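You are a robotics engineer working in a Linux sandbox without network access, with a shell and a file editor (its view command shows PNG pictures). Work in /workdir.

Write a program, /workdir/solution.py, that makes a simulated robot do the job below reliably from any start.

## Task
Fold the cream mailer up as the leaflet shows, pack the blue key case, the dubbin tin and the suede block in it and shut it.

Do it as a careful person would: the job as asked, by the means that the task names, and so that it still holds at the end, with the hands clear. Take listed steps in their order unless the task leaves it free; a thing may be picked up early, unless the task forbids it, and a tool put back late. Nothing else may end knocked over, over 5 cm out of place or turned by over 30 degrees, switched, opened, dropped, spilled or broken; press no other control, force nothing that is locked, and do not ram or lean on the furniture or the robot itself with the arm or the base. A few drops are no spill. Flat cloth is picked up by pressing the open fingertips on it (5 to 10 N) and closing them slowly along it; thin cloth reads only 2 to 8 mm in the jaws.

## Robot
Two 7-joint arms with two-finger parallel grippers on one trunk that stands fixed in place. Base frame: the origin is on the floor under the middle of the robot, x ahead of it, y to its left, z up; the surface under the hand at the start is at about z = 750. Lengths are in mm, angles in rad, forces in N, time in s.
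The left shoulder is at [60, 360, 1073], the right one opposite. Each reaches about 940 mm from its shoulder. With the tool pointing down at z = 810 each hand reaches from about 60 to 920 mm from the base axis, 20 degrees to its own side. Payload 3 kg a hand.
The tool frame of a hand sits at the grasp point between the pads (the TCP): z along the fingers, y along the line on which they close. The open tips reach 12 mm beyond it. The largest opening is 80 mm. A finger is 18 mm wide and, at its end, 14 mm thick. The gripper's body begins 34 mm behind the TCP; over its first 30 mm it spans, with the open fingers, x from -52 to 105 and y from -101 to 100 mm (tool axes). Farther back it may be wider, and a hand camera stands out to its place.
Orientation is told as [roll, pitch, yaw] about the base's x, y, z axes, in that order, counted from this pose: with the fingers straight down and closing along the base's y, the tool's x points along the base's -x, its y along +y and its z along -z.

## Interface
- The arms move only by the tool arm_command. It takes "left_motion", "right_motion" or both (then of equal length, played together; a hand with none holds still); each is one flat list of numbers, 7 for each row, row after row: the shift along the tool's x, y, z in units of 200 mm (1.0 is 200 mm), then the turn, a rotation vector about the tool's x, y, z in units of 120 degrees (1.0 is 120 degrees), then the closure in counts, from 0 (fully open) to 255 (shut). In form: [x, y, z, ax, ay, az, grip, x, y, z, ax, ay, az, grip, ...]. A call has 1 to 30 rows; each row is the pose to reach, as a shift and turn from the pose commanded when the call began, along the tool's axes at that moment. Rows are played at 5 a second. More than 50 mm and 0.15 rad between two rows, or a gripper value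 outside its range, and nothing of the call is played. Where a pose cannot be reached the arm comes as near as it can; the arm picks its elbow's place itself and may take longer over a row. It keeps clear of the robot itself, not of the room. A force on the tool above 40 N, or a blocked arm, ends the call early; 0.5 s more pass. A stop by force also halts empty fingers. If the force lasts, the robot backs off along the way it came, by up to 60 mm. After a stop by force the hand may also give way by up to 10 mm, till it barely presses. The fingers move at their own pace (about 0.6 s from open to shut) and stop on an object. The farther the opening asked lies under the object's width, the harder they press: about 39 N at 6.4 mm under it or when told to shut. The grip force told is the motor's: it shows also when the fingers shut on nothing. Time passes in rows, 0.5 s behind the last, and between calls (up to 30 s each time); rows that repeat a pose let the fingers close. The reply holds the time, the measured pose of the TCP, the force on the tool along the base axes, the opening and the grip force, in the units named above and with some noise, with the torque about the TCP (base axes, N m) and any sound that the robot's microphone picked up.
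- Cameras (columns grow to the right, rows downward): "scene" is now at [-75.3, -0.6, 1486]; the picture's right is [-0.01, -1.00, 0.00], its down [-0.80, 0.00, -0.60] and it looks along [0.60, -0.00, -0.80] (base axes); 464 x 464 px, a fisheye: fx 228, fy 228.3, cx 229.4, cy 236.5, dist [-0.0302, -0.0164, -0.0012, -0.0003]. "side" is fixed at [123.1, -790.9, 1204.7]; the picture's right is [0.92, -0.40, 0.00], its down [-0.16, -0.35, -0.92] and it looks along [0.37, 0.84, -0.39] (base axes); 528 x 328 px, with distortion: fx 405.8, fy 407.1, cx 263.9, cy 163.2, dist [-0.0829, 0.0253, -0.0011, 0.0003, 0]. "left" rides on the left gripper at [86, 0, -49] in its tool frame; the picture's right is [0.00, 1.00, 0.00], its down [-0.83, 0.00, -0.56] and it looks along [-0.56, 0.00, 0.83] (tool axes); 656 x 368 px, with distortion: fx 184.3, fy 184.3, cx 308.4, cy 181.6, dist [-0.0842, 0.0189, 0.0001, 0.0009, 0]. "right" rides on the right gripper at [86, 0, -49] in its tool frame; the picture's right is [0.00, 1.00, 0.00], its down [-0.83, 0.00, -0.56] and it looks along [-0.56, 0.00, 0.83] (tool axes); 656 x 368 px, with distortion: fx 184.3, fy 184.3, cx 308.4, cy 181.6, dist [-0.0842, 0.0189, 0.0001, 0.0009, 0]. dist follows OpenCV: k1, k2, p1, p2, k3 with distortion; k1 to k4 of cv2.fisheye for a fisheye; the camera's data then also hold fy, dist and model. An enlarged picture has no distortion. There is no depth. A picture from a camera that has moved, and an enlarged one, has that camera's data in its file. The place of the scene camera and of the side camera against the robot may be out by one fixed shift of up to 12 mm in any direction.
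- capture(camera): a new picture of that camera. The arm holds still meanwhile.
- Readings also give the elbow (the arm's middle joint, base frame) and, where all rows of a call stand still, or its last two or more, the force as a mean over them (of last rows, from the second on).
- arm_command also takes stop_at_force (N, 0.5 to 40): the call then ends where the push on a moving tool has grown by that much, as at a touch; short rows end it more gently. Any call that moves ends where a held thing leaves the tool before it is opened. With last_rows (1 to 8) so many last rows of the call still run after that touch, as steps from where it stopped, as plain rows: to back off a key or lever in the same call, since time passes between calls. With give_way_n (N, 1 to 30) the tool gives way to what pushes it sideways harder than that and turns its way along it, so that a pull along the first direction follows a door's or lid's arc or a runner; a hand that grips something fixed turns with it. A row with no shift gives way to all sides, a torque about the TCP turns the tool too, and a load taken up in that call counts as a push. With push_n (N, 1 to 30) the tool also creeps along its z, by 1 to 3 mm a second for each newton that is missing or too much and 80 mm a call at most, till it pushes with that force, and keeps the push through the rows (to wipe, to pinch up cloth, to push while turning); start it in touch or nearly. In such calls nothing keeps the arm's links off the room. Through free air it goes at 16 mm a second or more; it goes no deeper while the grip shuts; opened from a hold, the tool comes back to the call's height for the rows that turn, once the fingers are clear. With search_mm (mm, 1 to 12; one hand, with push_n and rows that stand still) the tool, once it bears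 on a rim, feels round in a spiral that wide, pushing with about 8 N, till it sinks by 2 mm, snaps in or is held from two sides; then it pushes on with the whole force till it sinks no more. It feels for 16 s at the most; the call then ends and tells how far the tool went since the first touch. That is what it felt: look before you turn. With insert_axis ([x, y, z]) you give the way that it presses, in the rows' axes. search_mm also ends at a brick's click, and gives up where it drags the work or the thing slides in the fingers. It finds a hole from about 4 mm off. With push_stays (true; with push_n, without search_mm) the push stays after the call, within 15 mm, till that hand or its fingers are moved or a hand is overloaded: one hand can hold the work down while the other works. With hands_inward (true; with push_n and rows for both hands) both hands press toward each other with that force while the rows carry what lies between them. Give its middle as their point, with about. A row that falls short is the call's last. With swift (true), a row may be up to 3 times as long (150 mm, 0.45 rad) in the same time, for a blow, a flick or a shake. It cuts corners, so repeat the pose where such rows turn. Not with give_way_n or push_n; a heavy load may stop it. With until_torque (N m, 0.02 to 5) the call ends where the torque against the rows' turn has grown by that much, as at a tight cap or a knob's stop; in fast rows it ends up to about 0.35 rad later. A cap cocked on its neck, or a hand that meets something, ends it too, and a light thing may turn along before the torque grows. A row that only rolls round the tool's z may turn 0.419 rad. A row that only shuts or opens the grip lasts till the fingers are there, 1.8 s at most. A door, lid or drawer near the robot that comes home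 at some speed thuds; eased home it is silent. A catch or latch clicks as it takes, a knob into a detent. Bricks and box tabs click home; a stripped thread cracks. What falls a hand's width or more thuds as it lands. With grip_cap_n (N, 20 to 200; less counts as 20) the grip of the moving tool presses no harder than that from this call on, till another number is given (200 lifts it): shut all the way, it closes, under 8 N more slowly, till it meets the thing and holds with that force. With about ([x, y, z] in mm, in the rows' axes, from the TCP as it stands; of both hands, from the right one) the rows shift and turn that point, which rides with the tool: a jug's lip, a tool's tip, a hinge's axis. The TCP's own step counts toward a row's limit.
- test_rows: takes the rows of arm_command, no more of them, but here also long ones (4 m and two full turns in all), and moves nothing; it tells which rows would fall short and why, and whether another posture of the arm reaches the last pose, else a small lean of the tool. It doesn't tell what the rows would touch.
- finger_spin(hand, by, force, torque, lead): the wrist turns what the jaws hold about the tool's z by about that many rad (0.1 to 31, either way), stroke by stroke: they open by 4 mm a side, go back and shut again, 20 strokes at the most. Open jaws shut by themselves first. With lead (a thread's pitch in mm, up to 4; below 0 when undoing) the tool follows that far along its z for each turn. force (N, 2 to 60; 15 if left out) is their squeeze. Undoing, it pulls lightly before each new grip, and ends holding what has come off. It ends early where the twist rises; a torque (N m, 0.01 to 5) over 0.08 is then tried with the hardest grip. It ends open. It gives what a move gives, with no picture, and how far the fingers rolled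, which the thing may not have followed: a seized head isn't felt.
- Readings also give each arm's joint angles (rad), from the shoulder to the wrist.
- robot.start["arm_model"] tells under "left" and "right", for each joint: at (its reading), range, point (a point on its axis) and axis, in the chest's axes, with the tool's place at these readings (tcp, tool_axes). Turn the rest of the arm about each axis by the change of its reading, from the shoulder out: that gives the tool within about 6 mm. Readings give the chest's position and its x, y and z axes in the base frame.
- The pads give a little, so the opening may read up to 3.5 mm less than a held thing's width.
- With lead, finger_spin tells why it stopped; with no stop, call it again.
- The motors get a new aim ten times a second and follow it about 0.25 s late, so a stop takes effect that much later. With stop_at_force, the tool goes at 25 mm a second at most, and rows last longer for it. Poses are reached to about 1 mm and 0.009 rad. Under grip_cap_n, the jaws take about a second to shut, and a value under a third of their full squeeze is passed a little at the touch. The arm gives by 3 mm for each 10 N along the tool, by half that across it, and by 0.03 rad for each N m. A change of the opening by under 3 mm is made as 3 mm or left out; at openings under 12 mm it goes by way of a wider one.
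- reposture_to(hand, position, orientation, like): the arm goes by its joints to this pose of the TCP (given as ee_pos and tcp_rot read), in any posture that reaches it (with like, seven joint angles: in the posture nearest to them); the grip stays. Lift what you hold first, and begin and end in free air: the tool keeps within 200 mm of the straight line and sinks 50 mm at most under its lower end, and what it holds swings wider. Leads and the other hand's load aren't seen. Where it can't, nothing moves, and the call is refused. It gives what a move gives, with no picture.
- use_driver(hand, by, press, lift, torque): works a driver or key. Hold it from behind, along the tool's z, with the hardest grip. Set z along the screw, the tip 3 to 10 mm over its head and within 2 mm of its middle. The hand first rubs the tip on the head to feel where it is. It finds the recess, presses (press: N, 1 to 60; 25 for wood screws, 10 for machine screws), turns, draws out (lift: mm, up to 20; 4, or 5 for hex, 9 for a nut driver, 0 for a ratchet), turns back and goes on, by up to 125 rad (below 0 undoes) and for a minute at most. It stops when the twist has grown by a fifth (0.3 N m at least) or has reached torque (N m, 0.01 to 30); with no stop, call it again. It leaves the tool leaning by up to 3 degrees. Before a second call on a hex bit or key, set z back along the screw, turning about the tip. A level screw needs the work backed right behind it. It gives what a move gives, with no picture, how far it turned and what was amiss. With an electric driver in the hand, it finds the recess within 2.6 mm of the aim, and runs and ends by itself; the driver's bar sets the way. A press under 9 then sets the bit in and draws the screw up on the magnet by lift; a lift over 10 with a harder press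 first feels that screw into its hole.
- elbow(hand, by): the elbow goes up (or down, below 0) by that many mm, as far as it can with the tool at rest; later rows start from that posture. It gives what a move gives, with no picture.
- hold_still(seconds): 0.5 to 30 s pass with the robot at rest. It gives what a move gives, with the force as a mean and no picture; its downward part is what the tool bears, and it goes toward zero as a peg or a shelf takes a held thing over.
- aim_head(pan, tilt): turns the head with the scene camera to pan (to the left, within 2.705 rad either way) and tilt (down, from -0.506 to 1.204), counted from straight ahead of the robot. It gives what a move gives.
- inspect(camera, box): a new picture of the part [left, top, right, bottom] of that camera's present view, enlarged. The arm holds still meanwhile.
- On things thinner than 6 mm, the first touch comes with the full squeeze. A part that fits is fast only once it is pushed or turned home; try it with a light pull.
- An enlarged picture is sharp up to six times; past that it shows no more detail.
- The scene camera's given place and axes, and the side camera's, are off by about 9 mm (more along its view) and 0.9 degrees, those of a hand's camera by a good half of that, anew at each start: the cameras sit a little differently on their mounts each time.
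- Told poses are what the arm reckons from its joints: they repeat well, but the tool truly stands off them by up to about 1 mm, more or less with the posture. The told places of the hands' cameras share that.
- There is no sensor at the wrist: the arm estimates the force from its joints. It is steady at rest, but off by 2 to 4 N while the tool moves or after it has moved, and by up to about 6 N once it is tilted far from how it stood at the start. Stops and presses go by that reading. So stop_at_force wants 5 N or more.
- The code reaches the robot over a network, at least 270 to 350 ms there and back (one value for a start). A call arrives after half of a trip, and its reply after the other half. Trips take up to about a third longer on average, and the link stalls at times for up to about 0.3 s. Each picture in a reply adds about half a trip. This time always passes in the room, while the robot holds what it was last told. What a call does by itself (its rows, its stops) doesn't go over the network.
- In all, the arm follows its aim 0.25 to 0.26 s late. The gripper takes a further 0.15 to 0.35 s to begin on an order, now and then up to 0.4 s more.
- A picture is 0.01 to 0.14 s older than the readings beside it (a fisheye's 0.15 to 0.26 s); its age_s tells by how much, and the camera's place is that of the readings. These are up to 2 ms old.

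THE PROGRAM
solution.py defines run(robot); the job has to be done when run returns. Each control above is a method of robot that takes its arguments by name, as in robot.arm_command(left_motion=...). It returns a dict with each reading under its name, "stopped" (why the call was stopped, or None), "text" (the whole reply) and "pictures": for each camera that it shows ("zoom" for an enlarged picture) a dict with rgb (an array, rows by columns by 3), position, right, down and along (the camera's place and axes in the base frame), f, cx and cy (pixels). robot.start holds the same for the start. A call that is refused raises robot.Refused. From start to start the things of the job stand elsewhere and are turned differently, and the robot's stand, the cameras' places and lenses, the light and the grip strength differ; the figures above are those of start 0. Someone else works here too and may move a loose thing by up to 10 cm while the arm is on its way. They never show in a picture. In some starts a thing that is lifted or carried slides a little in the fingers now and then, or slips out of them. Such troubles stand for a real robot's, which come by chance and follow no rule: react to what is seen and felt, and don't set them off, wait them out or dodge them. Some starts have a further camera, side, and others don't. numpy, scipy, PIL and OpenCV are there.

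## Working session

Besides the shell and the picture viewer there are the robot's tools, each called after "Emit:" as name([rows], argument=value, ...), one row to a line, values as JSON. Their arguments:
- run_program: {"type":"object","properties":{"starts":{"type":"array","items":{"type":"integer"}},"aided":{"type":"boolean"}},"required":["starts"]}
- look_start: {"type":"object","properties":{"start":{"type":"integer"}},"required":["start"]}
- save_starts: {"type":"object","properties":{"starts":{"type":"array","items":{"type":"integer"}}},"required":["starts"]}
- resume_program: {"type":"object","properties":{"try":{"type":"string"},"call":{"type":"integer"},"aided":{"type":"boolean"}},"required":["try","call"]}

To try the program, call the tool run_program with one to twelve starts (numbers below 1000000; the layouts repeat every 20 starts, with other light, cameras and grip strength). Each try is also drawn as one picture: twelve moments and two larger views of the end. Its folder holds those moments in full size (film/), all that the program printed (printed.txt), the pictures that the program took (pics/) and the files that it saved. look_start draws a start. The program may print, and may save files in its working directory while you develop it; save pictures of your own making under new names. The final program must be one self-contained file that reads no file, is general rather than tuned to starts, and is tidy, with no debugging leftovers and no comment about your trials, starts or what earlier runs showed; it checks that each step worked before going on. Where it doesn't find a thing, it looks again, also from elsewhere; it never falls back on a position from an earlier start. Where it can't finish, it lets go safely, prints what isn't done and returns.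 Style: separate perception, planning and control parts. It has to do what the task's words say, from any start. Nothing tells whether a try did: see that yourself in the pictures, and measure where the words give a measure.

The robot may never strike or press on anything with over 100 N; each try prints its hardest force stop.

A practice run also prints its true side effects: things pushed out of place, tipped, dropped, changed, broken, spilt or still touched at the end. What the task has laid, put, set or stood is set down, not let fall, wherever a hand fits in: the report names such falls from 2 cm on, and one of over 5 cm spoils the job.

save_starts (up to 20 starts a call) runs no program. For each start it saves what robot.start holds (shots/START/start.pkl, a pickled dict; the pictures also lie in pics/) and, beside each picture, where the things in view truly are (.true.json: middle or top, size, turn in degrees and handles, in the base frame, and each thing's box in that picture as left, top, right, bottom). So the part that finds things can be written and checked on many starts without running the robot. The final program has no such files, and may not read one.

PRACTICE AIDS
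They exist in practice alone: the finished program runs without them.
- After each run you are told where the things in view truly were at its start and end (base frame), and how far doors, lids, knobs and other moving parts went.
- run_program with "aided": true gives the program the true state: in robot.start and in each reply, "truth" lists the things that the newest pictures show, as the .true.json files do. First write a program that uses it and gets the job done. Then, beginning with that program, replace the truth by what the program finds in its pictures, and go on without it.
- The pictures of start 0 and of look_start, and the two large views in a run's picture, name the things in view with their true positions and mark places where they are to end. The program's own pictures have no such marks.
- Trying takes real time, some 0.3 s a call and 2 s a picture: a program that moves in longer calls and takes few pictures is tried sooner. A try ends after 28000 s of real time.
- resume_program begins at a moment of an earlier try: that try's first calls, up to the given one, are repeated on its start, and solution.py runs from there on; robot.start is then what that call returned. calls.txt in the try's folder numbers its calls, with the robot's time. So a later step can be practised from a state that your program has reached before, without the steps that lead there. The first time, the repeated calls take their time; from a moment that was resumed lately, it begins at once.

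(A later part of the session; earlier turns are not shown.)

```bash
cd /workdir; ls -la . src dev; wc -l src/* dev/*.py
```

```text
.:
total 72
drwxr-xr-x  8 agent agent  4096 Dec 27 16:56 .
drwxr-xr-x 22 root  root   4096 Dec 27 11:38 ..
drwxr-xr-x  2 agent agent  4096 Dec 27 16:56 dev
-rwxr-xr-x  1 agent agent    46 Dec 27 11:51 mk.sh
drwxr-xr-x  2 agent agent  4096 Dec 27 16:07 pics
drwxr-xr-x 44 agent agent  4096 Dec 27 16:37 runs
-rw-r--r--  1 agent agent   982 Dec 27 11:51 sheet.py
drwxr-xr-x 22 agent agent  4096 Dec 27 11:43 shots
-rw-r--r--  1 agent agent 30976 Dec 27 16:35 solution.py
drwxr-xr-x  2 agent agent  4096 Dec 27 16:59 src
drwxr-xr-x  3 agent agent  4096 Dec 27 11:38 start0

dev:
total 108
drwxr-xr-x 2 agent agent  4096 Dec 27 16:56 .
drwxr-xr-x 8 agent agent  4096 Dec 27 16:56 ..
-rw-r--r-- 1 agent agent  1440 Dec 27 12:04 e1.py
-rw-r--r-- 1 agent agent  1016 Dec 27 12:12 e2.py
-rw-r--r-- 1 agent agent  1009 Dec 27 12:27 e3.py
-rw-r--r-- 1 agent agent   463 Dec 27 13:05 e4.py
-rw-r--r-- 1 agent agent   582 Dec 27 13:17 e5.py
-rw-r--r-- 1 agent agent   502 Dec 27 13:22 e6.py
-rw-r--r-- 1 agent agent   836 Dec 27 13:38 e7.py
-rw-r--r-- 1 agent agent   714 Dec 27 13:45 e8.py
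-rw-r--r-- 1 agent agent  1462 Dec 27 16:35 e9.py
-rw-r--r-- 1 agent agent  4149 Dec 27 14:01 geo.py
-rw-r--r-- 1 agent agent  1515 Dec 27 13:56 ik.py
-rw-r--r-- 1 agent agent  7306 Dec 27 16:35 lib.py
-rw-r--r-- 1 agent agent  3149 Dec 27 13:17 ops.py
-rw-r--r-- 1 agent agent  4944 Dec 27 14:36 ops2.py
-rw-r--r-- 1 agent agent 10382 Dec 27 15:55 ops3.py
-rw-r--r-- 1 agent agent  6882 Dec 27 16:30 ops4.py
-rw-r--r-- 1 agent agent  1120 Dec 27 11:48 rect.py
-rw-r--r-- 1 agent agent   937 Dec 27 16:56 t_survey.py
-rw-r--r-- 1 agent agent   927 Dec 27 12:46 top.py

src:
total 56
drwxr-xr-x 2 agent agent  4096 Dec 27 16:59 .
drwxr-xr-x 8 agent agent  4096 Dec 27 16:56 ..
-rw-r--r-- 1 agent agent  8721 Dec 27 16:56 a_geometry.py
-rw-r--r-- 1 agent agent  8359 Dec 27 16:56 b_perception.py
-rw-r--r-- 1 agent agent 21065 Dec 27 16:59 c_planning.py
  237 src/a_geometry.py
  165 src/b_perception.py
  469 src/c_planning.py
   25 dev/e1.py
   18 dev/e2.py
   17 dev/e3.py
    8 dev/e4.py
   10 dev/e5.py
   10 dev/e6.py
   13 dev/e7.py
   11 dev/e8.py
   17 dev/e9.py
   71 dev/geo.py
   28 dev/ik.py
  113 dev/lib.py
   51 dev/ops.py
   70 dev/ops2.py
  150 dev/ops3.py
   96 dev/ops4.py
   21 dev/rect.py
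   11 dev/t_survey.py
   13 dev/top.py
 1624 total
```

```bash
cd /workdir; cat src/a_geometry.py
```

```text
"""Fold a roll-end mailer from its flat blank, pack three things in it and shut it.

The program has four parts: geometry (the blank and the hand), perception (what the pictures
show), planning (where to work and how each stroke runs) and control (moving and checking).
Lengths are in mm and angles in degrees.
"""
from collections import namedtuple
from dataclasses import dataclass, field, replace

import cv2
import numpy as np
from scipy.spatial.transform import Rotation

# =================================================================================================
# Geometry
# =================================================================================================

TABLE_Z = 750.0
TIP = 12.0              # the fingertips reach this far beyond the tool point
PAD = 18.0              # height and width of a finger pad
FINGER = 14.0           # thickness of a fingertip
BOARD = 3.0             # thickness of the card
THING_HEIGHT = 17.0
X, Y, Z = np.eye(3)
HANDS = ('left', 'right')
OTHER = {'left': 'right', 'right': 'left'}
SIDE = {'left': -1, 'right': 1}
SQUARE = -90.0          # yaw of a mailer whose front wall faces the robot

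THING_SIZE = {'blue key case': (95, 50), 'dubbin tin': (48, 48), 'suede block': (62, 30)}


def sin(angle):
    return np.sin(np.radians(angle))


def cos(angle):
    return np.cos(np.radians(angle))


def wrap(angle, low=-180.0):
    return (angle - low) % 360 + low


def turn(axis, angle):
    return Rotation.from_rotvec(np.radians(angle) * np.asarray(axis, float)).as_matrix()


def rectangle(x0, x1, y0, y1):
    return [(x0, y0), (x1, y0), (x1, y1), (x0, y1)]


# A panel of the flat blank. The mailer's frame has its origin under the middle of the floor,
# x toward the right wall and y toward the lid. `outward` points from the crease into the panel.
Panel = namedtuple('Panel', 'parent crease outward outline')


def blank_panels():
    ear = [(90, 59), (135, 59), (140, 64), (140, 99), (116, 113), (90, 115)]
    wing = [(82, 120), (90, 122), (98, 125.5), (106, 132), (114, 141), (122, 152), (132, 166),
            (132, 202), (82, 220)]
    tuck = [(-77, 227), (77, 227), (77, 259), (71, 274), (55, 281), (-55, 281), (-71, 274),
            (-77, 259)]
    inner = [(161, -54.5), (218.5, -51.5), (218.5, 51.5), (161, 54.5)]
    panels = {
        'floor': Panel(None, None, None, rectangle(-93.2, 93.2, -56.5, 56.5)),
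        'front': Panel('floor', (0, -56.5), (0, -1), rectangle(-90, 90, -116.8, -56.5)),
        'back': Panel('floor', (0, 56.5), (0, 1), rectangle(-90, 90, 56.5, 117.3)),
        'lid': Panel('back', (0, 117.3), (0, 1), rectangle(-82, 82, 117.3, 227)),
        'tuck': Panel('lid', (0, 227), (0, 1), tuck)}
    for side, sign in SIDE.items():
        for name, parent, crease, outline in (
                ('front ear', 'front', 90, [(x, -y) for x, y in ear]),
                ('back ear', 'back', 90, ear),
                ('wing', 'lid', 82, wing),
                ('outer', 'floor', 93.2, rectangle(93.2, 154.2, -58, 58)),
                ('top', f'{side} outer', 154.2, rectangle(154.2, 161, -55, 55)),
                ('inner', f'{side} top', 161, inner)):
            panels[f'{side} {name}'] = Panel(parent, (sign * crease, 0), (sign, 0),
                                             [(sign * x, y) for x, y in outline])
    return panels


PANELS = blank_panels()
FLAT_OUTLINE = np.array([(x, y, 0) for panel in PANELS.values() for x, y in panel.outline])
BLANK_MIDDLE = np.array([0, 70.0, 0])


def hinge(name, angle):
    """The 4 x 4 motion of a panel against its parent."""
    panel = PANELS[name]
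    motion = np.eye(4)
    if panel.parent and angle:
        pivot = np.array([*panel.crease, BOARD / 2])
        motion[:3, :3] = turn((panel.outward[1], -panel.outward[0], 0), angle)
        motion[:3, 3] = pivot - motion[:3, :3] @ pivot
    return motion


def spot(name, x, y, *angles):
    """Where a point on the outside of a panel is, given the folds from the floor out to it."""
    point = np.array([x, y, 0, 1.0])
    for angle in reversed(angles):
        point = hinge(name, angle) @ point
        name = PANELS[name].parent
    return point[:3]


@dataclass
class Frame:
    """A place on the table with a heading."""
    x: float
    y: float
    yaw: float

    @property
    def origin(self):
        return np.array([self.x, self.y, TABLE_Z])

    @property
    def axes(self):
        return turn(Z, self.yaw)

    def to_world(self, points):
        return np.asarray(points, float) @ self.axes.T + self.origin

    def to_local(self, points):
        return (np.asarray(points, float) - self.origin) @ self.axes


@dataclass
class Mailer(Frame):
    folds: dict = field(default_factory=lambda: dict.fromkeys(PANELS, 0.0))

    def folded(self, folds):
        return replace(self, folds={**self.folds, **folds})

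    def motions(self):
        """For each panel, the motion from the flat blank's coordinates to the world."""
        place = np.eye(4)
        place[:3, :3], place[:3, 3] = self.axes, self.origin
        motions = {None: place}
        for name, panel in PANELS.items():
            motions[name] = motions[panel.parent] @ hinge(name, self.folds[name])
        return np.array([motions[name] for name in PANELS])

    def outlines(self):
        return [np.array([(x, y, BOARD / 2, 1) for x, y in panel.outline]) @ motion[:3].T
                for panel, motion in zip(PANELS.values(), self.motions())]


# What a hand is told: its tool point, its axes and the opening of its jaws.
Aim = namedtuple('Aim', 'tcp axes width')


def tool(azimuth, lean=0.0, tilt=0.0):
    """Axes of a hand that points down with its camera toward `azimuth`.

    `lean` swings the fingers toward the camera's side, `tilt` swings them along the jaws' line.
    """
    return turn(Z, azimuth) @ turn(Y, -lean) @ turn(X, tilt) @ np.diag([1.0, -1, -1])


def aim(point, axes, width, across=0.0, up=0.0, camera_side=0.0):
    """The aim that puts a place on the fingers, counted from between the tips, at `point`."""
    return Aim(np.asarray(point, float) - axes @ (camera_side, across, TIP - up), axes, width)


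def tip_of(target):
    return target.tcp + TIP * target.axes[:, 2]


def moved(target, by):
    return target._replace(tcp=target.tcp + by)


def jaws(target, width):
    return target._replace(width=width)


def swung(target, pivot, axis, angle):
    rotation = turn(axis, angle)
    return Aim(pivot + rotation @ (target.tcp - pivot), rotation @ target.axes, target.width)


def mirrored(target):
    mirror = np.diag([-1.0, 1, 1])
    return Aim(mirror @ target.tcp, mirror @ target.axes @ np.diag([1.0, -1, 1]), target.width)


def placed(frame, target):
    return Aim(frame.to_world(target.tcp), frame.axes @ target.axes, target.width)


def unplaced(frame, target):
    return Aim(frame.to_local(target.tcp), frame.axes.T @ target.axes, target.width)


def hand_boxes(width):
    """Middles and half sizes of boxes that cover a hand, in its tool frame."""
    boxes = [(-31, 31, -101, 101, -100, -34), (-52, 52, -45, 45, -100, -34),
             (52, 105, -25, 25, -88, -34), (-50, 50, -50, 50, -320, -100)]
    for sign in (-1, 1):
        for near, far, z0, z1 in ((0, 14, -6, 12), (6, 26, -34, -6)):
            boxes.append((-9, 9, *sorted((sign * (width / 2 + near), sign * (width / 2 + far))),
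                          z0, z1))
    boxes = np.array(boxes, float)
    return (boxes[:, ::2] + boxes[:, 1::2]) / 2, (boxes[:, 1::2] - boxes[:, ::2]) / 2


def clearance(target, points):
    """The least distance from a hand to some points."""
    middles, halves = hand_boxes(target.width)
    outside = np.abs(((points - target.tcp) @ target.axes)[:, None] - middles) - halves
    distance = np.linalg.norm(np.maximum(outside, 0), axis=2) + np.minimum(outside.max(2), 0)
    return distance.min()


@dataclass
class Bench:
    """The table and the leaflet that stands on it."""
    front: float        # x of the near edge
    right: float        # y of the side edges
    left: float
    foot: np.ndarray    # the two ends of the leaflet's lower edge, the right one first

    def foot_at(self, y):
        """The x of the leaflet's lower edge, or of its nearer end."""
        return np.interp(y, self.foot[:, 1], self.foot[:, 0])

    def leaflet_points(self):
        along = self.foot[1] - self.foot[0]
        behind = np.array([along[1], -along[0]]) / np.linalg.norm(along)
        sheet = [(0.21 * z, z) for z in range(0, 291, 15)]
        prop = [(depth, 0) for depth in range(20, 141, 20)]
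        return np.array([(*(self.foot[0] + share * along + depth * behind), TABLE_Z + z)
                         for share in np.linspace(0, 1, 36) for depth, z in sheet + prop])
```

```bash
cd /workdir; cat src/c_planning.py
```

```text
# =================================================================================================
# Planning: the use of the table
# =================================================================================================

CLEAR_OF_BOX = 260.0    # a hand works freely this far to the side of the mailer's middle
CAMERA_SWEEP = {'right': 270.0, 'left': 90.0}   # middle of the azimuths that each wrist reaches


def work_places(bench):
    """Where the blank lies to have its back raised, and where the rest is done."""
    middle = (bench.left + bench.right) / 2
    y = float(np.clip(0, middle - 60, middle + 60))
    near = max(bench.foot_at([y - 90, y + 90]).min() - 372, bench.front + 58)
    far = min(bench.foot_at([y - 200, y + 200]).min() - 255, max(near + 40, 490))
    return Frame(min(near, far), y, SQUARE), Frame(far, y, SQUARE)


def slide_path(start, goal, bench):
    """Poses that take the flat blank to its goal, off the leaflet and on the table."""
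    outline = np.vstack([FLAT_OUTLINE, [(x, -160, 0) for x in (-70, 70)]])
    spin = wrap(goal.yaw - start.yaw)
    first, last = start.to_world(BLANK_MIDDLE), goal.to_world(BLANK_MIDDLE)
    path = []
    for share in np.linspace(0, 1, int(abs(spin) / 8 + np.linalg.norm(last - first) / 40) + 2):
        yaw = start.yaw + share * spin
        pose = Frame(*(first + share * (last - first) - turn(Z, yaw) @ BLANK_MIDDLE)[:2], yaw)
        if abs(spin) > 40:
            pose.x += max(0, bench.front - pose.to_world(FLAT_OUTLINE)[:, 0].min())
        x, y, _ = pose.to_world(outline).T
        by_leaflet = (y > bench.foot[0, 1] - 40) & (y < bench.foot[1, 1] + 40)
        pose.x -= np.max((x + 30 - bench.foot_at(y))[by_leaflet], initial=0)
        path.append(pose)
    return path + [goal]


def split_path(path):
    """Cut a path into legs that a wrist can turn through without a new grip."""
    if abs(wrap(path[-1].yaw - path[0].yaw)) <= 125:
        return [path]
    cut = next(i for i, pose in enumerate(path) if abs(wrap(path[-1].yaw - pose.yaw)) < 100)
    return [path[:cut + 1], path[cut:]]


def front_grip(mailer, goal_yaw):
    """The hand for the front wall of a turned blank, and whether it is used turned round."""
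    spin = wrap(goal_yaw - mailer.yaw)
    hand = 'left' if mailer.to_world((0, -60, 0))[1] > 40 else 'right'
    azimuth = mailer.yaw + (180 if hand == 'left' else 0)
    return hand, abs(wrap(azimuth + spin / 2 - CAMERA_SWEEP[hand])) > 90


def thing_points(name, thing):
    length, width = THING_SIZE[name]
    share = 0.7 if length == width else 1.0
    return thing.to_world([(x * length * share, y * width * share, z)
                           for x in np.linspace(-0.5, 0.5, 9) for y in np.linspace(-0.5, 0.5, 5)
                           for z in (8, THING_HEIGHT)])


def card_points(mailer):
    return np.array([a + (b - a) * share for outline in mailer.outlines()
                     for a, b in zip(outline, np.roll(outline, 1, axis=0))
                     for share in np.linspace(0, 1, 12)])


def choose_grasp(hand, name, thing, obstacles, upright):
    """The grasp across a thing's width with the most room, and that room."""
    length, width = THING_SIZE[name]
    azimuths = thing.yaw + np.arange(0, 360, 30 if length == width else 180)
    options = []
    for azimuth in azimuths:
        off_sweep = wrap(azimuth - CAMERA_SWEEP[hand])
        if abs(off_sweep) > 125:
            continue
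        for lean in (0,) if upright else (0, -20, 20, -35, 35):
            grasp = aim(thing.to_world((0, 0, 4.5 + 9 * abs(sin(lean)))), tool(azimuth, lean),
                        width + 24)
            room = min(clearance(moved(grasp, -back * grasp.axes[:, 2]), obstacles)
                       for back in (0, 30, 70))
            merit = min(room, 15) - abs(lean) / 10 - abs(wrap(azimuth - 180)) / 60
            options.append((merit, room, grasp))
    _, room, grasp = max(options, key=lambda option: option[0])
    return grasp, room


def parking_room(name, xy, swept, work, bench, others):
    """How far places on the table are from everything that a waiting thing must keep off."""
    radius = np.hypot(*THING_SIZE[name]) / 2 - 4
    x, y = xy.T
    room = [np.linalg.norm(xy[:, None] - swept[:, :2], axis=2).min(1) - radius - 15,
            np.abs(y - work.y) - CLEAR_OF_BOX,
            np.abs(x - work.x + 5) - radius - 62,
            x - bench.front - radius - 10,
            np.minimum(y - bench.right, bench.left - y) - THING_SIZE[name][1] / 2 - 15]
    room += [np.hypot(x - other.x, y - other.y) - radius - 55 for other in others]
    return np.min(room, axis=0)


def parking_place(name, thing, swept, work, bench, others):
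    """The nearest place where a thing is out of the way and easy to fetch."""
    xy = np.array([(x, y) for x in np.arange(bench.front, work.x + 300, 10)
                   for y in np.arange(bench.right, bench.left, 10)])
    room = parking_room(name, xy, swept, work, bench, others)
    leaflet = bench.leaflet_points()
    cost = np.hypot(*(xy - (thing.x, thing.y)).T) + 10 * np.maximum(0, 12 - room)
    for x, y in xy[np.argsort(cost)]:
        if clearance(aim((x, y, TABLE_Z + 4), tool(180), 80), leaflet) > 25:
            return Frame(x, y, 0.0)


# =================================================================================================
# Planning: strokes
#
# A stroke is a list of aims in the mailer's frame, written for the right hand. The left hand
# plays its mirror image.
# =================================================================================================

def standby():
    """Beside the mailer and above it, with the camera on it."""
    return aim((190, -30, 280), tool(0, -30), 80)


def press_flat():
    """Hold the blank down by the flat side wall."""
    axes = tool(0, -20)
    return [aim((210, 0, z), axes, 70, camera_side=8) for z in (70, 9, 9, 6, 4.5, 3, 1.5, -1, -3)]


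def lift_off(held):
    return [moved(held, 10 * Z), moved(held, 120 * Z)]


# For a flap to be pried: its direction, crease, length and the place along it for the fingers.
PRIED = {'front': (-1, -56.5, 60.3, -35), 'tuck': (1, 227, 54, -20)}


def look_at_flap(flap):
    out, crease, length, x = PRIED[flap]
    return aim((x + 50, crease + out * 10, 150), tool(0), 80)


def straddle_flap(flap, angle):
    """One fingertip against the flap's edge, the other pressing the card behind its crease."""
    out, crease, length, x = PRIED[flap]
    reach = length * cos(angle)
    width = min(80, reach + 18)
    raised = max(0, length * sin(angle) - 9)
    slant = np.degrees(np.arcsin(raised / (width + 11)))

    def at(gap, z, tilt):
        return aim((x, crease + out * (reach + gap), z + raised), tool(0, 0, out * (tilt + slant)),
                   width, across=-out * width / 2)

    stroke = [at(6, z, -3.5) for z in (60, 7, 7, 4.5, 3, 1.8, 0.6)]
    stroke += [at(gap, 0.6, -3.5) for gap in (4, 2, 0, -1.5)]
    stroke += [at(-1.5, z, tilt) for z, tilt in ((0.3, -2.5), (0, -1.5), (-2, -0.7), (-4, 0), (-6, 0))]
    return stroke, slant


def lever_flap(flap, held, slant, most):
    """Rock the hand on its pressing finger, so that the other pad takes the edge up."""
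    out = PRIED[flap][0]
    pivot = held.tcp + held.axes @ (0, out * (held.width / 2 + 11), 9)
    stroke = []
    for tilt in (2, 5, 8, 12, 16, 20, 24, 28, 32, 36):
        if slant < tilt <= most:
            squeeze = 4 if tilt < 10 else 7 if tilt < 22 else 10 if tilt < 30 else 13
            rocked = swung(held, pivot, X, out * (tilt - slant))
            stroke.append(jaws(moved(rocked, -2 * min(tilt / 20, 1) * Z), held.width - squeeze))
    return stroke


def leave_flap(flap, held):
    out, crease, length, x = PRIED[flap]
    return [jaws(moved(held, z * Z), held.width + 3) for z in (2, 8, 14)] + [
        aim((x, crease + out * (length - 30), 45), tool(0), 78), look_at_flap(flap)]


def front_spot(x, up, angle):
    return spot('front', x, -56.5 - up, angle)


def hook_front(angle):
    """Get a pad under the lifted front wall and close the jaws until it stands between them."""
    x, edge = PRIED['front'][3], front_spot(0, 60.3, angle)[1]

    def under(y, z, width):
        return aim((x, y, z), tool(0), width, across=width / 2)

    def holding(fold, up=46, width=None):
        natural = (PAD + BOARD * cos(fold)) * cos(fold) / sin(fold) + BOARD * sin(fold)
        target = aim(front_spot(x, up, fold), tool(0), natural, across=natural / 2, up=PAD)
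        return target if width is None else jaws(target, width)

    return ([under(edge - 6, z, 62) for z in (60, 10, 10, 4.5)] + [under(edge + 8, 4.5, 48)] * 4
            + [holding(fold) for fold in (35, 35, 45, 45, 45, 58, 58, 75, 75, 75)]
            + [holding(90, width=0)] * 4 + [holding(90, up, 0) for up in (39, 33, 33)])


def bend_front(held):
    """Bend the pinched front wall inward and let it go where it will stay."""
    pivot = np.array([0, -56.5, BOARD / 2])
    stroke = [swung(held, pivot, X, 90 - fold) for fold in (100, 110, 120, 122, 122, 90, 80, 64)]
    return stroke + [jaws(stroke[-1], 40)] * 2 + [jaws(moved(stroke[-1], 60 * Z), 40)]


def pinch_front(angle, x, lean, up):
    """Take the standing front wall between the jaws."""
    def at(fold, along, width):
        middle = (front_spot(x, along, fold) + 1.5 * np.array([0, sin(fold), cos(fold)]))
        return aim(middle, tool(0, lean), width)

    first = at(angle, up + 12, 54)
    above = [moved(first, -back * first.axes[:, 2]) for back in (85, 15)]
    return above + [first, at((angle + 90) / 2, up, 54)] + [at(90, up, 0)] * 5


def unpinch(held, width):
    return [jaws(held, width)] * 3 + [jaws(moved(held, -100 * held.axes[:, 2]), width)]


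def crease_front(angle):
    """Push the front wall far inward: the way in, the last steps and the way out."""
    def at(fold, above=0):
        return aim(front_spot(-35, 52, fold) + above * Z, tool(0, 0, np.clip(97 - fold, 0, 33)),
                   30, across=15)

    folds = [angle - 8] + list(np.linspace(angle, 130, 9))
    return ([at(angle - 8, 40)], [at(fold) for fold in folds],
            [at(fold) for fold in (138, 144, 150, 155)],
            [at(130), at(110), at(97)] + [aim((-35, -62, z), tool(0), 30) for z in (60, 110)])


def raise_back(tuck):
    """Hook the tuck flap and swing the lid up, then push the back wall far inward."""
    def point(x, along, back, lid, flap):
        y = 56.5 + along
        name = 'back' if y < 117.3 else 'lid' if y < 227 else 'tuck'
        return spot(name, x, y, *(back, lid, flap)[:('back', 'lid', 'tuck').index(name) + 1])

    def rear(place, width, tilt=0, up=0.0):
        return aim(place, tool(0, 0, tilt), width, across=-width / 2, up=up)

    def shut(x, along, back, lid, tilt):
        return aim(point(x, along, back, lid, 0), tool(0, 0, tilt), 0, across=12)

    edge = point(0, 224.8, 0, 0, tuck)[1]
    hook = [rear((-40, edge + 7, z), 58, -2) for z in (60, 6, 6, 3, 1.2)]
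    hook += [rear((-40, edge - 3, 1.2), 58, -2)] * 3 + [rear((-40, edge - 9, 3), 58)]
    swing = [rear(point(-40, 209, back, min(10, back + 4), tuck + 6), 44 if back > 4 else 58, 0, 17.5)
             for back in (0, 3, 6, 10, 15, 22, 30, 38, 45, 52, 60, 68, 75)]
    swing += [rear(point(-40, along, back, 10, tuck + 5), 44, tilt)
              for back, tilt, along in ((85, -5, 196), (95, -15, 196), (105, -28, 198),
                                        (112, -37, 200), (118, -42, 200))]
    swing += [rear(point(-40, 200, 118, 10, tuck + 5), width, -42) for width in (33, 22, 11, 0, 0, 0)]
    push = [shut(-40, 165, 118, 8, -42), shut(-30, 125, 120, 6, -42), shut(0, 85, 124, 3, -38),
            shut(20, 54, 130, 0, -28)]
    steps = [shut(20, 53, back, 0, -20) for back in (138, 144, 150, 155)]
    away = [shut(20, 53, 135, 0, -25), shut(20, 55, 115, 0, -40), shut(20, 60, 95, 0, -52),
            aim((20, 142, 102), tool(0, 0, -40), 0), aim((210, 150, 200), tool(0), 0)]
    return hook + swing, push, steps, away


# Fold of a back ear, and with it the hand's azimuth, lean and tilt and the height of the touch.
BACK_EAR_TURN = np.array([(-5, 18, -28, 2, 29), (25, 0, -29, 0, 29), (55, -17, -30, -2, 29),
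                          (85, -35, -26, -6, 32), (100, -48, -20, -8, 35), (115, -60, -15, -7, 36),
                          (130, -70, -12, -5, 36), (145, -82, -11, -3, 36), (160, -90, -12, -6, 35)])


def fold_back_ear(back):
    """Sweep the ear round with one finger of the open hand: the way in, the sweep, the way out."""
    def at(fold, offset=(0, 0, 0), wall=78):
        azimuth, lean, tilt, up = (np.interp(fold, BACK_EAR_TURN[:, 0], column)
                                   for column in BACK_EAR_TURN.T[1:])
        return aim(spot('right back ear', 130, 56.5 + up, wall, fold) + offset,
                   tool(azimuth, lean, tilt), 76, across=-38, up=3, camera_side=-8)

    return ([at(-5, offset, min(back, 78)) for offset in ((55, 8, 90), (35, 8, 4), (0, 7, 0))],
            [at(fold) for fold in (-5, 10, 25, 40, 55, 70, 85, 100, 115, 130, 140, 148, 155, 155, 155)],
            [at(140), at(125), at(110), at(100, (0, -5, 10)), at(100, (0, -10, 50)),
             aim((150, -50, 130), tool(-60), 76)])


def fold_front_ear():
    """Sweep the ear round with the shut fingers: the way in, the sweep, the way out."""
    def at(fold, offset=(0, 0, 0)):
        axes = tool(-90, np.interp(fold, (0, 45, 100), (-22, -18, 0)),
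                    np.interp(fold, (0, 45, 100, 140), (0, -25, -26, -14)))
        touch = spot('right front ear', 130, -56.5 - np.interp(fold, (0, 90), (24, 28)), 76, fold)
        return aim(touch + offset, axes, 0, across=14 * np.clip(4 * sin(fold), -1, 1), up=4,
                   camera_side=-9 * np.clip(4 * cos(fold), -1, 1))

    return ([at(0, (0, -25, 80)), at(0, (0, -14, 0))],
            [at(fold) for fold in (0, 15, 30, 45, 60, 75, 90, 105, 120, 135, 150, 160, 160, 160)],
            [at(140), at(120), at(100), at(85), at(80, (6, 0, 50)),
             aim((200, -40, 140), tool(-80), 0)])


def tip_blank(held, angles):
    """With the front wall in the jaws, lift the far side of the blank."""
    return [swung(held, np.array([93.0, 0, 0]), Y, angle) for angle in angles]


def at_wall(point, tilt, width, across=0.0, up=0.0):
    return aim(np.add(point, (0, -10, 0)), tool(-90, 0, -tilt), width, across, up)


def wall_spot(along, *folds):
    return spot('right inner', 161 + along, 0, *folds)


def ramp(point):
    """The shut fingers, slanted so that a side wall rides up on them."""
    return at_wall(point, 42, 0, 16, 12)


def beside_wall():
    return aim((250, -20, 160), tool(-90), 0)


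def raise_wall():
    """From under the side wall, stand it up."""
    return ([ramp(wall_spot(57.5, *folds)) for folds in ((35, 4, 3), (45, 5, 4), (53, 6, 5))]
            + [at_wall(wall_spot(45, *folds), tilt, 0, 14)
               for folds, tilt in (((65, 6, 5), 42), ((78, 6, 5), 38), ((90, 8, 6), 32))])


def lower_wall():
    return (raise_wall()[-2:2:-1] + [at_wall(wall_spot(45, fold, 0, 0), 42, 0, 14)
                                     for fold in (55, 42, 35)]
            + [ramp((235, 0, 66)), beside_wall()])


def raise_wall_again(outer):
    start = np.clip(outer - 8, 25, 70)
    first = at_wall(wall_spot(45, start, 0, 0), 42, 0, 14)
    return [moved(first, 40 * X), first] + [
        at_wall(wall_spot(45, *folds), tilt, 0, 14)
        for folds, tilt in (((45, 0, 0), 42), ((60, 0, 0), 42), ((75, 3, 2), 38), ((90, 8, 6), 32))
        if folds[0] > start]


def roll_wall():
    """Bend the top of the side wall over, then close the jaws to bring the inner wall down."""
    def inside(top, inner, along, tilt):
        point = wall_spot(along, 90, top, inner)
        width = (95.2 - point[0] - PAD * min(0, sin(tilt))) / cos(tilt)
        return at_wall(point, tilt, width, width / 2)

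    over = [at_wall(wall_spot(45, 90, top, inner), tilt, width, 14 + width / 2)
            for top, inner, tilt, width in ((15, 8, 28, 16), (22, 10, 25, 32), (30, 10, 22, 48),
                                            (45, 10, 20, 52), (60, 10, 17, 52), (72, 10, 14, 52))]
    down = [inside(*step) for step in ((88, 12, 37, 8), (94, 22, 39, 2), (96, 34, 40, -4),
                                       (96, 46, 40, -8), (96, 56, 40, -8), (96, 62, 40, -8))
            for _ in range(2)]
    sweep = [jaws(at_wall((94.7, 0, 45.5), tilt, width, -width / 2, PAD), told)
             for width, tilt, told in ((23, -8, 18), (21, -6, 15), (19, -4, 12), (17, -2, 12),
                                       (15, 0, 7), (13, 1, 7), (11, 1, 3), *[(9.4, 0, 3)] * 3)]
    return over, down, sweep


def astride_wall(z, width):
    """Over the rolled wall, whose top meets the palm when the tips are about 18 mm up."""
    return at_wall((89.8, 0, z), 0, width)


def to_level():
    """Turn the hand from pointing down to pointing at the mailer's side."""
    return [aim((200, -40, 200), tool(-90), 80), aim((190, 0, 150), tool(180, 86), 80)]


def square_walls():
    """Press on the ears' upper corners and draw them together, which stands both walls upright."""
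    def at(x, z, width):
        return aim((x, 0, z), tool(180, 87), width, camera_side=-9)

    return ([at(140, 85, 80), at(100, 72, 80), at(88, 67, 80)],
            [at(88, z, width) for z, width in ((64, 80), (62, 80), (61, 72), (60, 64), (59, 56),
                                               (58, 48), (57, 40), (56.5, 40), (56.5, 40))])


def into_box(x, tilt):
    """The way down to where a thing is let go; the palm then just clears the walls."""
    def at(share, y, z, lean):
        return aim((share * x, y, z), tool(-90, lean, tilt), 0)

    return [at(0.6, -30, 85, -8), at(0.6, 0, 80, -8), at(0.6, 0, 62, -8), at(0.85, 0, 45, -4),
            at(1, 0, 26, 0), at(1, 0, 23.5, 0)]


LID_UP = 88.7           # fold of the back wall in the finished tray


def lid_direction(angle):
    return np.array([0, cos(angle), sin(angle)])


def lid_point(x, along, lid=0.0):
    return (np.array([x, 56.5, BOARD / 2]) + 60.8 * lid_direction(LID_UP)
            + along * lid_direction(LID_UP + lid))


def fold_flap(crease, outward, axes, first, last, radius, slant=0.0):
    """Fold a flap of the upright lid with the leading finger, ending with the jaws astride it."""
    inward = lid_direction(LID_UP + 90)
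    leading = np.sign(axes[:, 1] @ inward)

    def face(fold, along):
        return (crease + along * (cos(fold) * outward + sin(fold) * inward)
                + BOARD / 2 * (sin(fold) * outward - cos(fold) * inward))

    def at(fold, width, offset=0.0):
        back = FINGER if fold < 90 + slant else 0
        return aim(face(fold, radius + back * cos(slant)) + offset, axes, width,
                   across=leading * (width / 2 + back))

    def squeezing(fold):
        span = ((face(fold, radius) - crease) @ inward + BOARD / 2) / cos(slant)
        return at(fold, max(0, span + np.interp(fold, (120, 150), (6, 0))))

    folds = [fold for fold in (100, 112, 124, 135, 146, 157, 168, 175) if fold <= last]
    return ([at(first, 0, 60 * outward - 16 * inward), at(first, 0, -16 * inward)],
            [at(fold, width) for fold, width in ((first, 0), (first + 10, 10), (first + 22, 20),
                                                 (first + 35, 30), (65, 38), (78, 38), (88, 38))]
            + [squeezing(fold) for fold in folds + folds[-1:] * 3])


def beside_wing():
    return aim((220, 40, 150), tool(180, 80), 0)


def fold_wing():
    return fold_flap(lid_point(82, 62), X, tool(180, 80), 0, 175, 27)


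def leave_wing(held):
    return [jaws(moved(held, offset), width)
            for offset, width in (((0, -8, 0), 25), ((0, -15, 0), 42), ((20, -15, 0), 42),
                                  ((130, -15, 0), 42))]


def over_tuck():
    return [aim((200, 20, 270), tool(-90), 0), aim((100, 60, 280), tool(0), 0)]


def fold_tuck(angle):
    return fold_flap(lid_point(30, 109.7), lid_direction(LID_UP), turn(X, -25) @ tool(0),
                     angle, 135, 25, 25)


def lid_and_tuck(lid, tuck, tilt, wider=0.0):
    """One fingertip on the lid and the other on the tuck flap, holding their angle."""
    crease, heading = lid_point(30, 109.7, lid), LID_UP + lid
    axes = turn(X, tilt) @ tool(0)
    touch = (crease + 25 * lid_direction(heading + tuck)
             + BOARD / 2 * lid_direction(heading + tuck - 90))
    inward = lid_direction(heading + 90)
    width = ((touch - crease) @ inward + BOARD / 2) / (axes[:, 1] @ inward)
    return aim(touch - width * axes[:, 1], axes, width + wider, across=-(width + wider) / 2)


def lower_lid():
    """Bring the tuck flap in behind the front wall, then let it go and press the lid home."""
    return ([lid_and_tuck(lid, 112, lid - 25) for lid in (5, 10, 15, 20, 25, 30, 38, 46, 54, 60, 66, 72)],
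            [lid_and_tuck(lid, 112, tilt, wider)
             for lid, tilt, wider in ((72, 47, 10), (73, 44, 22), (76, 38, 26), (80, 32, 26),
                                      (85, 28, 26), (89, 25, 26), (92, 25, 26), (93, 25, 26))])
```

```bash
cd /workdir; cat src/b_perception.py
```

```text
# =================================================================================================
# Perception
# =================================================================================================

class View:
    """One picture with its camera; `mount` corrects the camera's told place and axes."""

    def __init__(self, camera, picture, mount=np.zeros(6), hands=()):
        self.camera, self.picture, self.mount, self.hands = camera, picture, mount, hands
        self.height, self.width = picture['rgb'].shape[:2]
        colour = cv2.GaussianBlur(picture['rgb'].astype(np.float32), (0, 0), 0.7) + 4
        red, green, blue = np.log(colour).transpose(2, 0, 1)
        self.channels = np.dstack([red - green, green - blue, np.log(colour.mean(2))])

    def pose(self, mount=None):
        mount = self.mount if mount is None else mount
        axes = np.column_stack([self.picture[key] for key in ('right', 'down', 'along')])
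        return (self.picture['position'] + axes @ mount[:3],
                axes @ Rotation.from_rotvec(np.radians(mount[3:])).as_matrix())

    def project(self, points, mount=None):
        position, axes = self.pose(mount)
        lens = self.picture
        x, y, z = np.moveaxis((points - position) @ axes, -1, 0)
        if lens.get('model') == 'fisheye':
            radius = np.hypot(x, y) + 1e-9
            angle = np.arctan2(radius, z)
            scale = angle * np.polyval([*lens['dist'][::-1], 1], angle ** 2) / radius
            x, y = x * scale, y * scale
        else:
            x, y = x / np.maximum(z, 1), y / np.maximum(z, 1)
            if 'dist' in lens:
                k1, k2, p1, p2, k3 = lens['dist']
                r2 = x * x + y * y
                scale = np.polyval([k3, k2, k1, 1], r2)
                x, y = (x * scale + 2 * p1 * x * y + p2 * (r2 + 2 * x * x),
                        y * scale + 2 * p2 * x * y + p1 * (r2 + 2 * y * y))
        return np.stack([lens['cx'] + lens['f'] * x,
                         lens['cy'] + lens.get('fy', lens['f']) * y], axis=-1)

    def contains(self, pixels, margin=0):
        return ((pixels >= margin) & (pixels < (self.width - margin, self.height - margin))).all(-1)

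    def sample(self, pixels):
        pixels = np.clip(pixels, -1e4, 1e4).astype(np.float32)
        return cv2.remap(self.channels, pixels, None, cv2.INTER_LINEAR,
                         borderMode=cv2.BORDER_REPLICATE)


class TopView:
    """A picture redrawn on a level plane: rows run along the world's y, columns along its x."""

    def __init__(self, view, middle, reach, step, height=0.0):
        self.step, self.corner = step, np.asarray(middle[:2], float) - reach
        self.xs, self.ys = (start + np.arange(0, 2 * reach, step) for start in self.corner)
        x, y = np.meshgrid(self.xs, self.ys)
        self.points = np.dstack([x, y, np.full_like(x, TABLE_Z + height)])
        self.pixels = view.project(self.points)
        self.seen = view.contains(self.pixels)
        self.redness, self.yellowness, self.light = np.moveaxis(view.sample(self.pixels), -1, 0)

    def cells(self, points):
        return (np.asarray(points)[..., :2] - self.corner) / self.step

    def place(self, cell):
        return self.corner + self.step * np.asarray(cell)


def filled(shape, polygons, grow=0):
    mask = np.zeros(shape, np.uint8)
    for polygon in polygons:
        corners = np.round(np.clip(polygon, -1e4, 1e4) * 16).astype(np.int32)
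        cv2.fillPoly(mask, [corners], 1, shift=4)
    return cv2.dilate(mask, disc(grow)) > 0


def disc(radius):
    return cv2.getStructuringElement(cv2.MORPH_ELLIPSE, (2 * round(radius) + 1,) * 2)


def find_flat_blank(view):
    """Search the whole table for the flat blank; return it and how well it matches."""
    top = TopView(view, (520, 0), 620, 5.0, BOARD)
    paleness = top.light - 3 * top.redness
    size, best = 2 * 62 + 1, (-1, None)
    for yaw in range(0, 360, 3):
        outlines = [(outline - Frame(0, 0, yaw).to_world(BLANK_MIDDLE))[:, :2] / top.step + 62
                    for outline in Mailer(0, 0, yaw).outlines()]
        inside = cv2.morphologyEx(filled((size, size), outlines).astype(np.uint8),
                                  cv2.MORPH_CLOSE, disc(1))
        outside = cv2.dilate(inside, disc(6)) - inside
        rim = inside - cv2.erode(inside, disc(6))
        template = (rim / rim.sum() - outside / outside.sum()).astype(np.float32)
        _, score, _, cell = cv2.minMaxLoc(cv2.matchTemplate(paleness, template, cv2.TM_CCORR))
        if score > best[0]:
            x, y = top.place(np.add(cell, 62)) - (turn(Z, yaw) @ BLANK_MIDDLE)[:2]
            best = score, Mailer(x, y, wrap(yaw))
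    return best[1], best[0]


def run_around(flags, index):
    """First and last index of the run of true flags around `index`."""
    gaps = np.r_[-1, np.flatnonzero(~flags), len(flags)]
    return gaps[gaps < index].max() + 1, gaps[gaps > index].min() - 1


def find_bench(view, blank):
    """The table's edges and the leaflet's foot, from the wood that shows around the flat blank."""
    top = TopView(view, (520, 0), 620, 4.0)
    outlines = [top.cells(outline) for outline in blank.outlines()]
    card, near_card = (filled(top.seen.shape, outlines, grow) for grow in (0, 3))
    around = filled(top.seen.shape, outlines, 12) & ~near_card
    card_red, wood_red = np.median(top.redness[card]), np.median(top.redness[around])
    wood = np.abs(top.redness - wood_red) < 0.4 * (wood_red - card_red)
    wood &= top.light > np.median(top.light[around]) - 0.7
    wood = cv2.morphologyEx(wood.astype(np.uint8), cv2.MORPH_OPEN, disc(1)) > 0

    column, row = top.cells(blank.to_world(BLANK_MIDDLE)).round().astype(int)
    first, last = run_around((wood | near_card)[:, column - 25:column + 25].mean(1) > 0.4, row)
    nearest, _ = run_around(wood[first:last].mean(0) > 0.2, column)

    rows = np.arange(first + 3, last - 2)
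    ys, reach = top.ys[rows], np.where(wood | card, top.xs, 0)[rows].max(1)
    span = round(380 / top.step)
    start = np.convolve(reach, np.ones(span), 'valid').argmin()
    on_foot = np.isin(rows, rows[start + 10:start + span - 10])
    for tolerance in (40, 20, 10, 8):
        line = np.polyfit(ys[on_foot], reach[on_foot], 1)
        on_foot = np.abs(reach - np.polyval(line, ys)) < tolerance
    ends = np.median(ys[on_foot]) + np.array([-215, 215])
    return Bench(top.xs[nearest] + 10, top.ys[first], top.ys[last],
                 np.column_stack([np.polyval(line, ends), ends]))


def find_thing(view, name, near, reach, mailer, bench):
    """The place and heading of one of the things to pack, or None if it does not show."""
    step = 1.0 if reach < 200 else 2.5
    top = TopView(view, near, reach, step, THING_HEIGHT / 2)
    x, y = top.points[..., 0], top.points[..., 1]
    hidden = [view.project(outline) for outline in mailer.outlines()]
    hidden.append(cv2.convexHull(view.project(bench.leaflet_points()).astype(np.float32))[:, 0])
    hidden = filled((view.height, view.width), hidden, 3).astype(np.uint8)
    free = cv2.remap(hidden, top.pixels.astype(np.float32), None, cv2.INTER_NEAREST) == 0
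    free &= top.seen & (x > bench.front) & (y > bench.right + 8) & (y < bench.left - 8)
    if free.sum() * step ** 2 < 15000:
        return None
    redness, yellowness, light = (channel - np.median(channel[free])
                                  for channel in (top.redness, top.yellowness, top.light))
    odd = ((np.abs(redness) > 0.09) & free).astype(np.uint8)
    odd = cv2.morphologyEx(odd, cv2.MORPH_CLOSE, disc(2.5 / step))
    odd = cv2.morphologyEx(odd, cv2.MORPH_OPEN, disc(2.5 / step))
    own_colour = {'blue key case': yellowness < -0.45,
                  'dubbin tin': redness > 0.2,
                  'suede block': (light > 0.35) & (redness < -0.09) & (yellowness > -0.22)}[name]
    length, width = THING_SIZE[name]
    best = (30, None)
    for contour in cv2.findContours(odd, cv2.RETR_LIST, cv2.CHAIN_APPROX_NONE)[0]:
        middle, sides, angle = cv2.minAreaRect(contour)
        longer, shorter = np.sort(sides)[::-1] * step
        misfit = np.hypot(longer - length - 6, shorter - width - 6)
        if misfit < best[0] and own_colour[filled(odd.shape, [contour[:, 0]])].mean() > 0.25:
            best = misfit, Frame(*top.place(middle), angle + 90 * (sides[0] < sides[1]))
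    return best[1]
```

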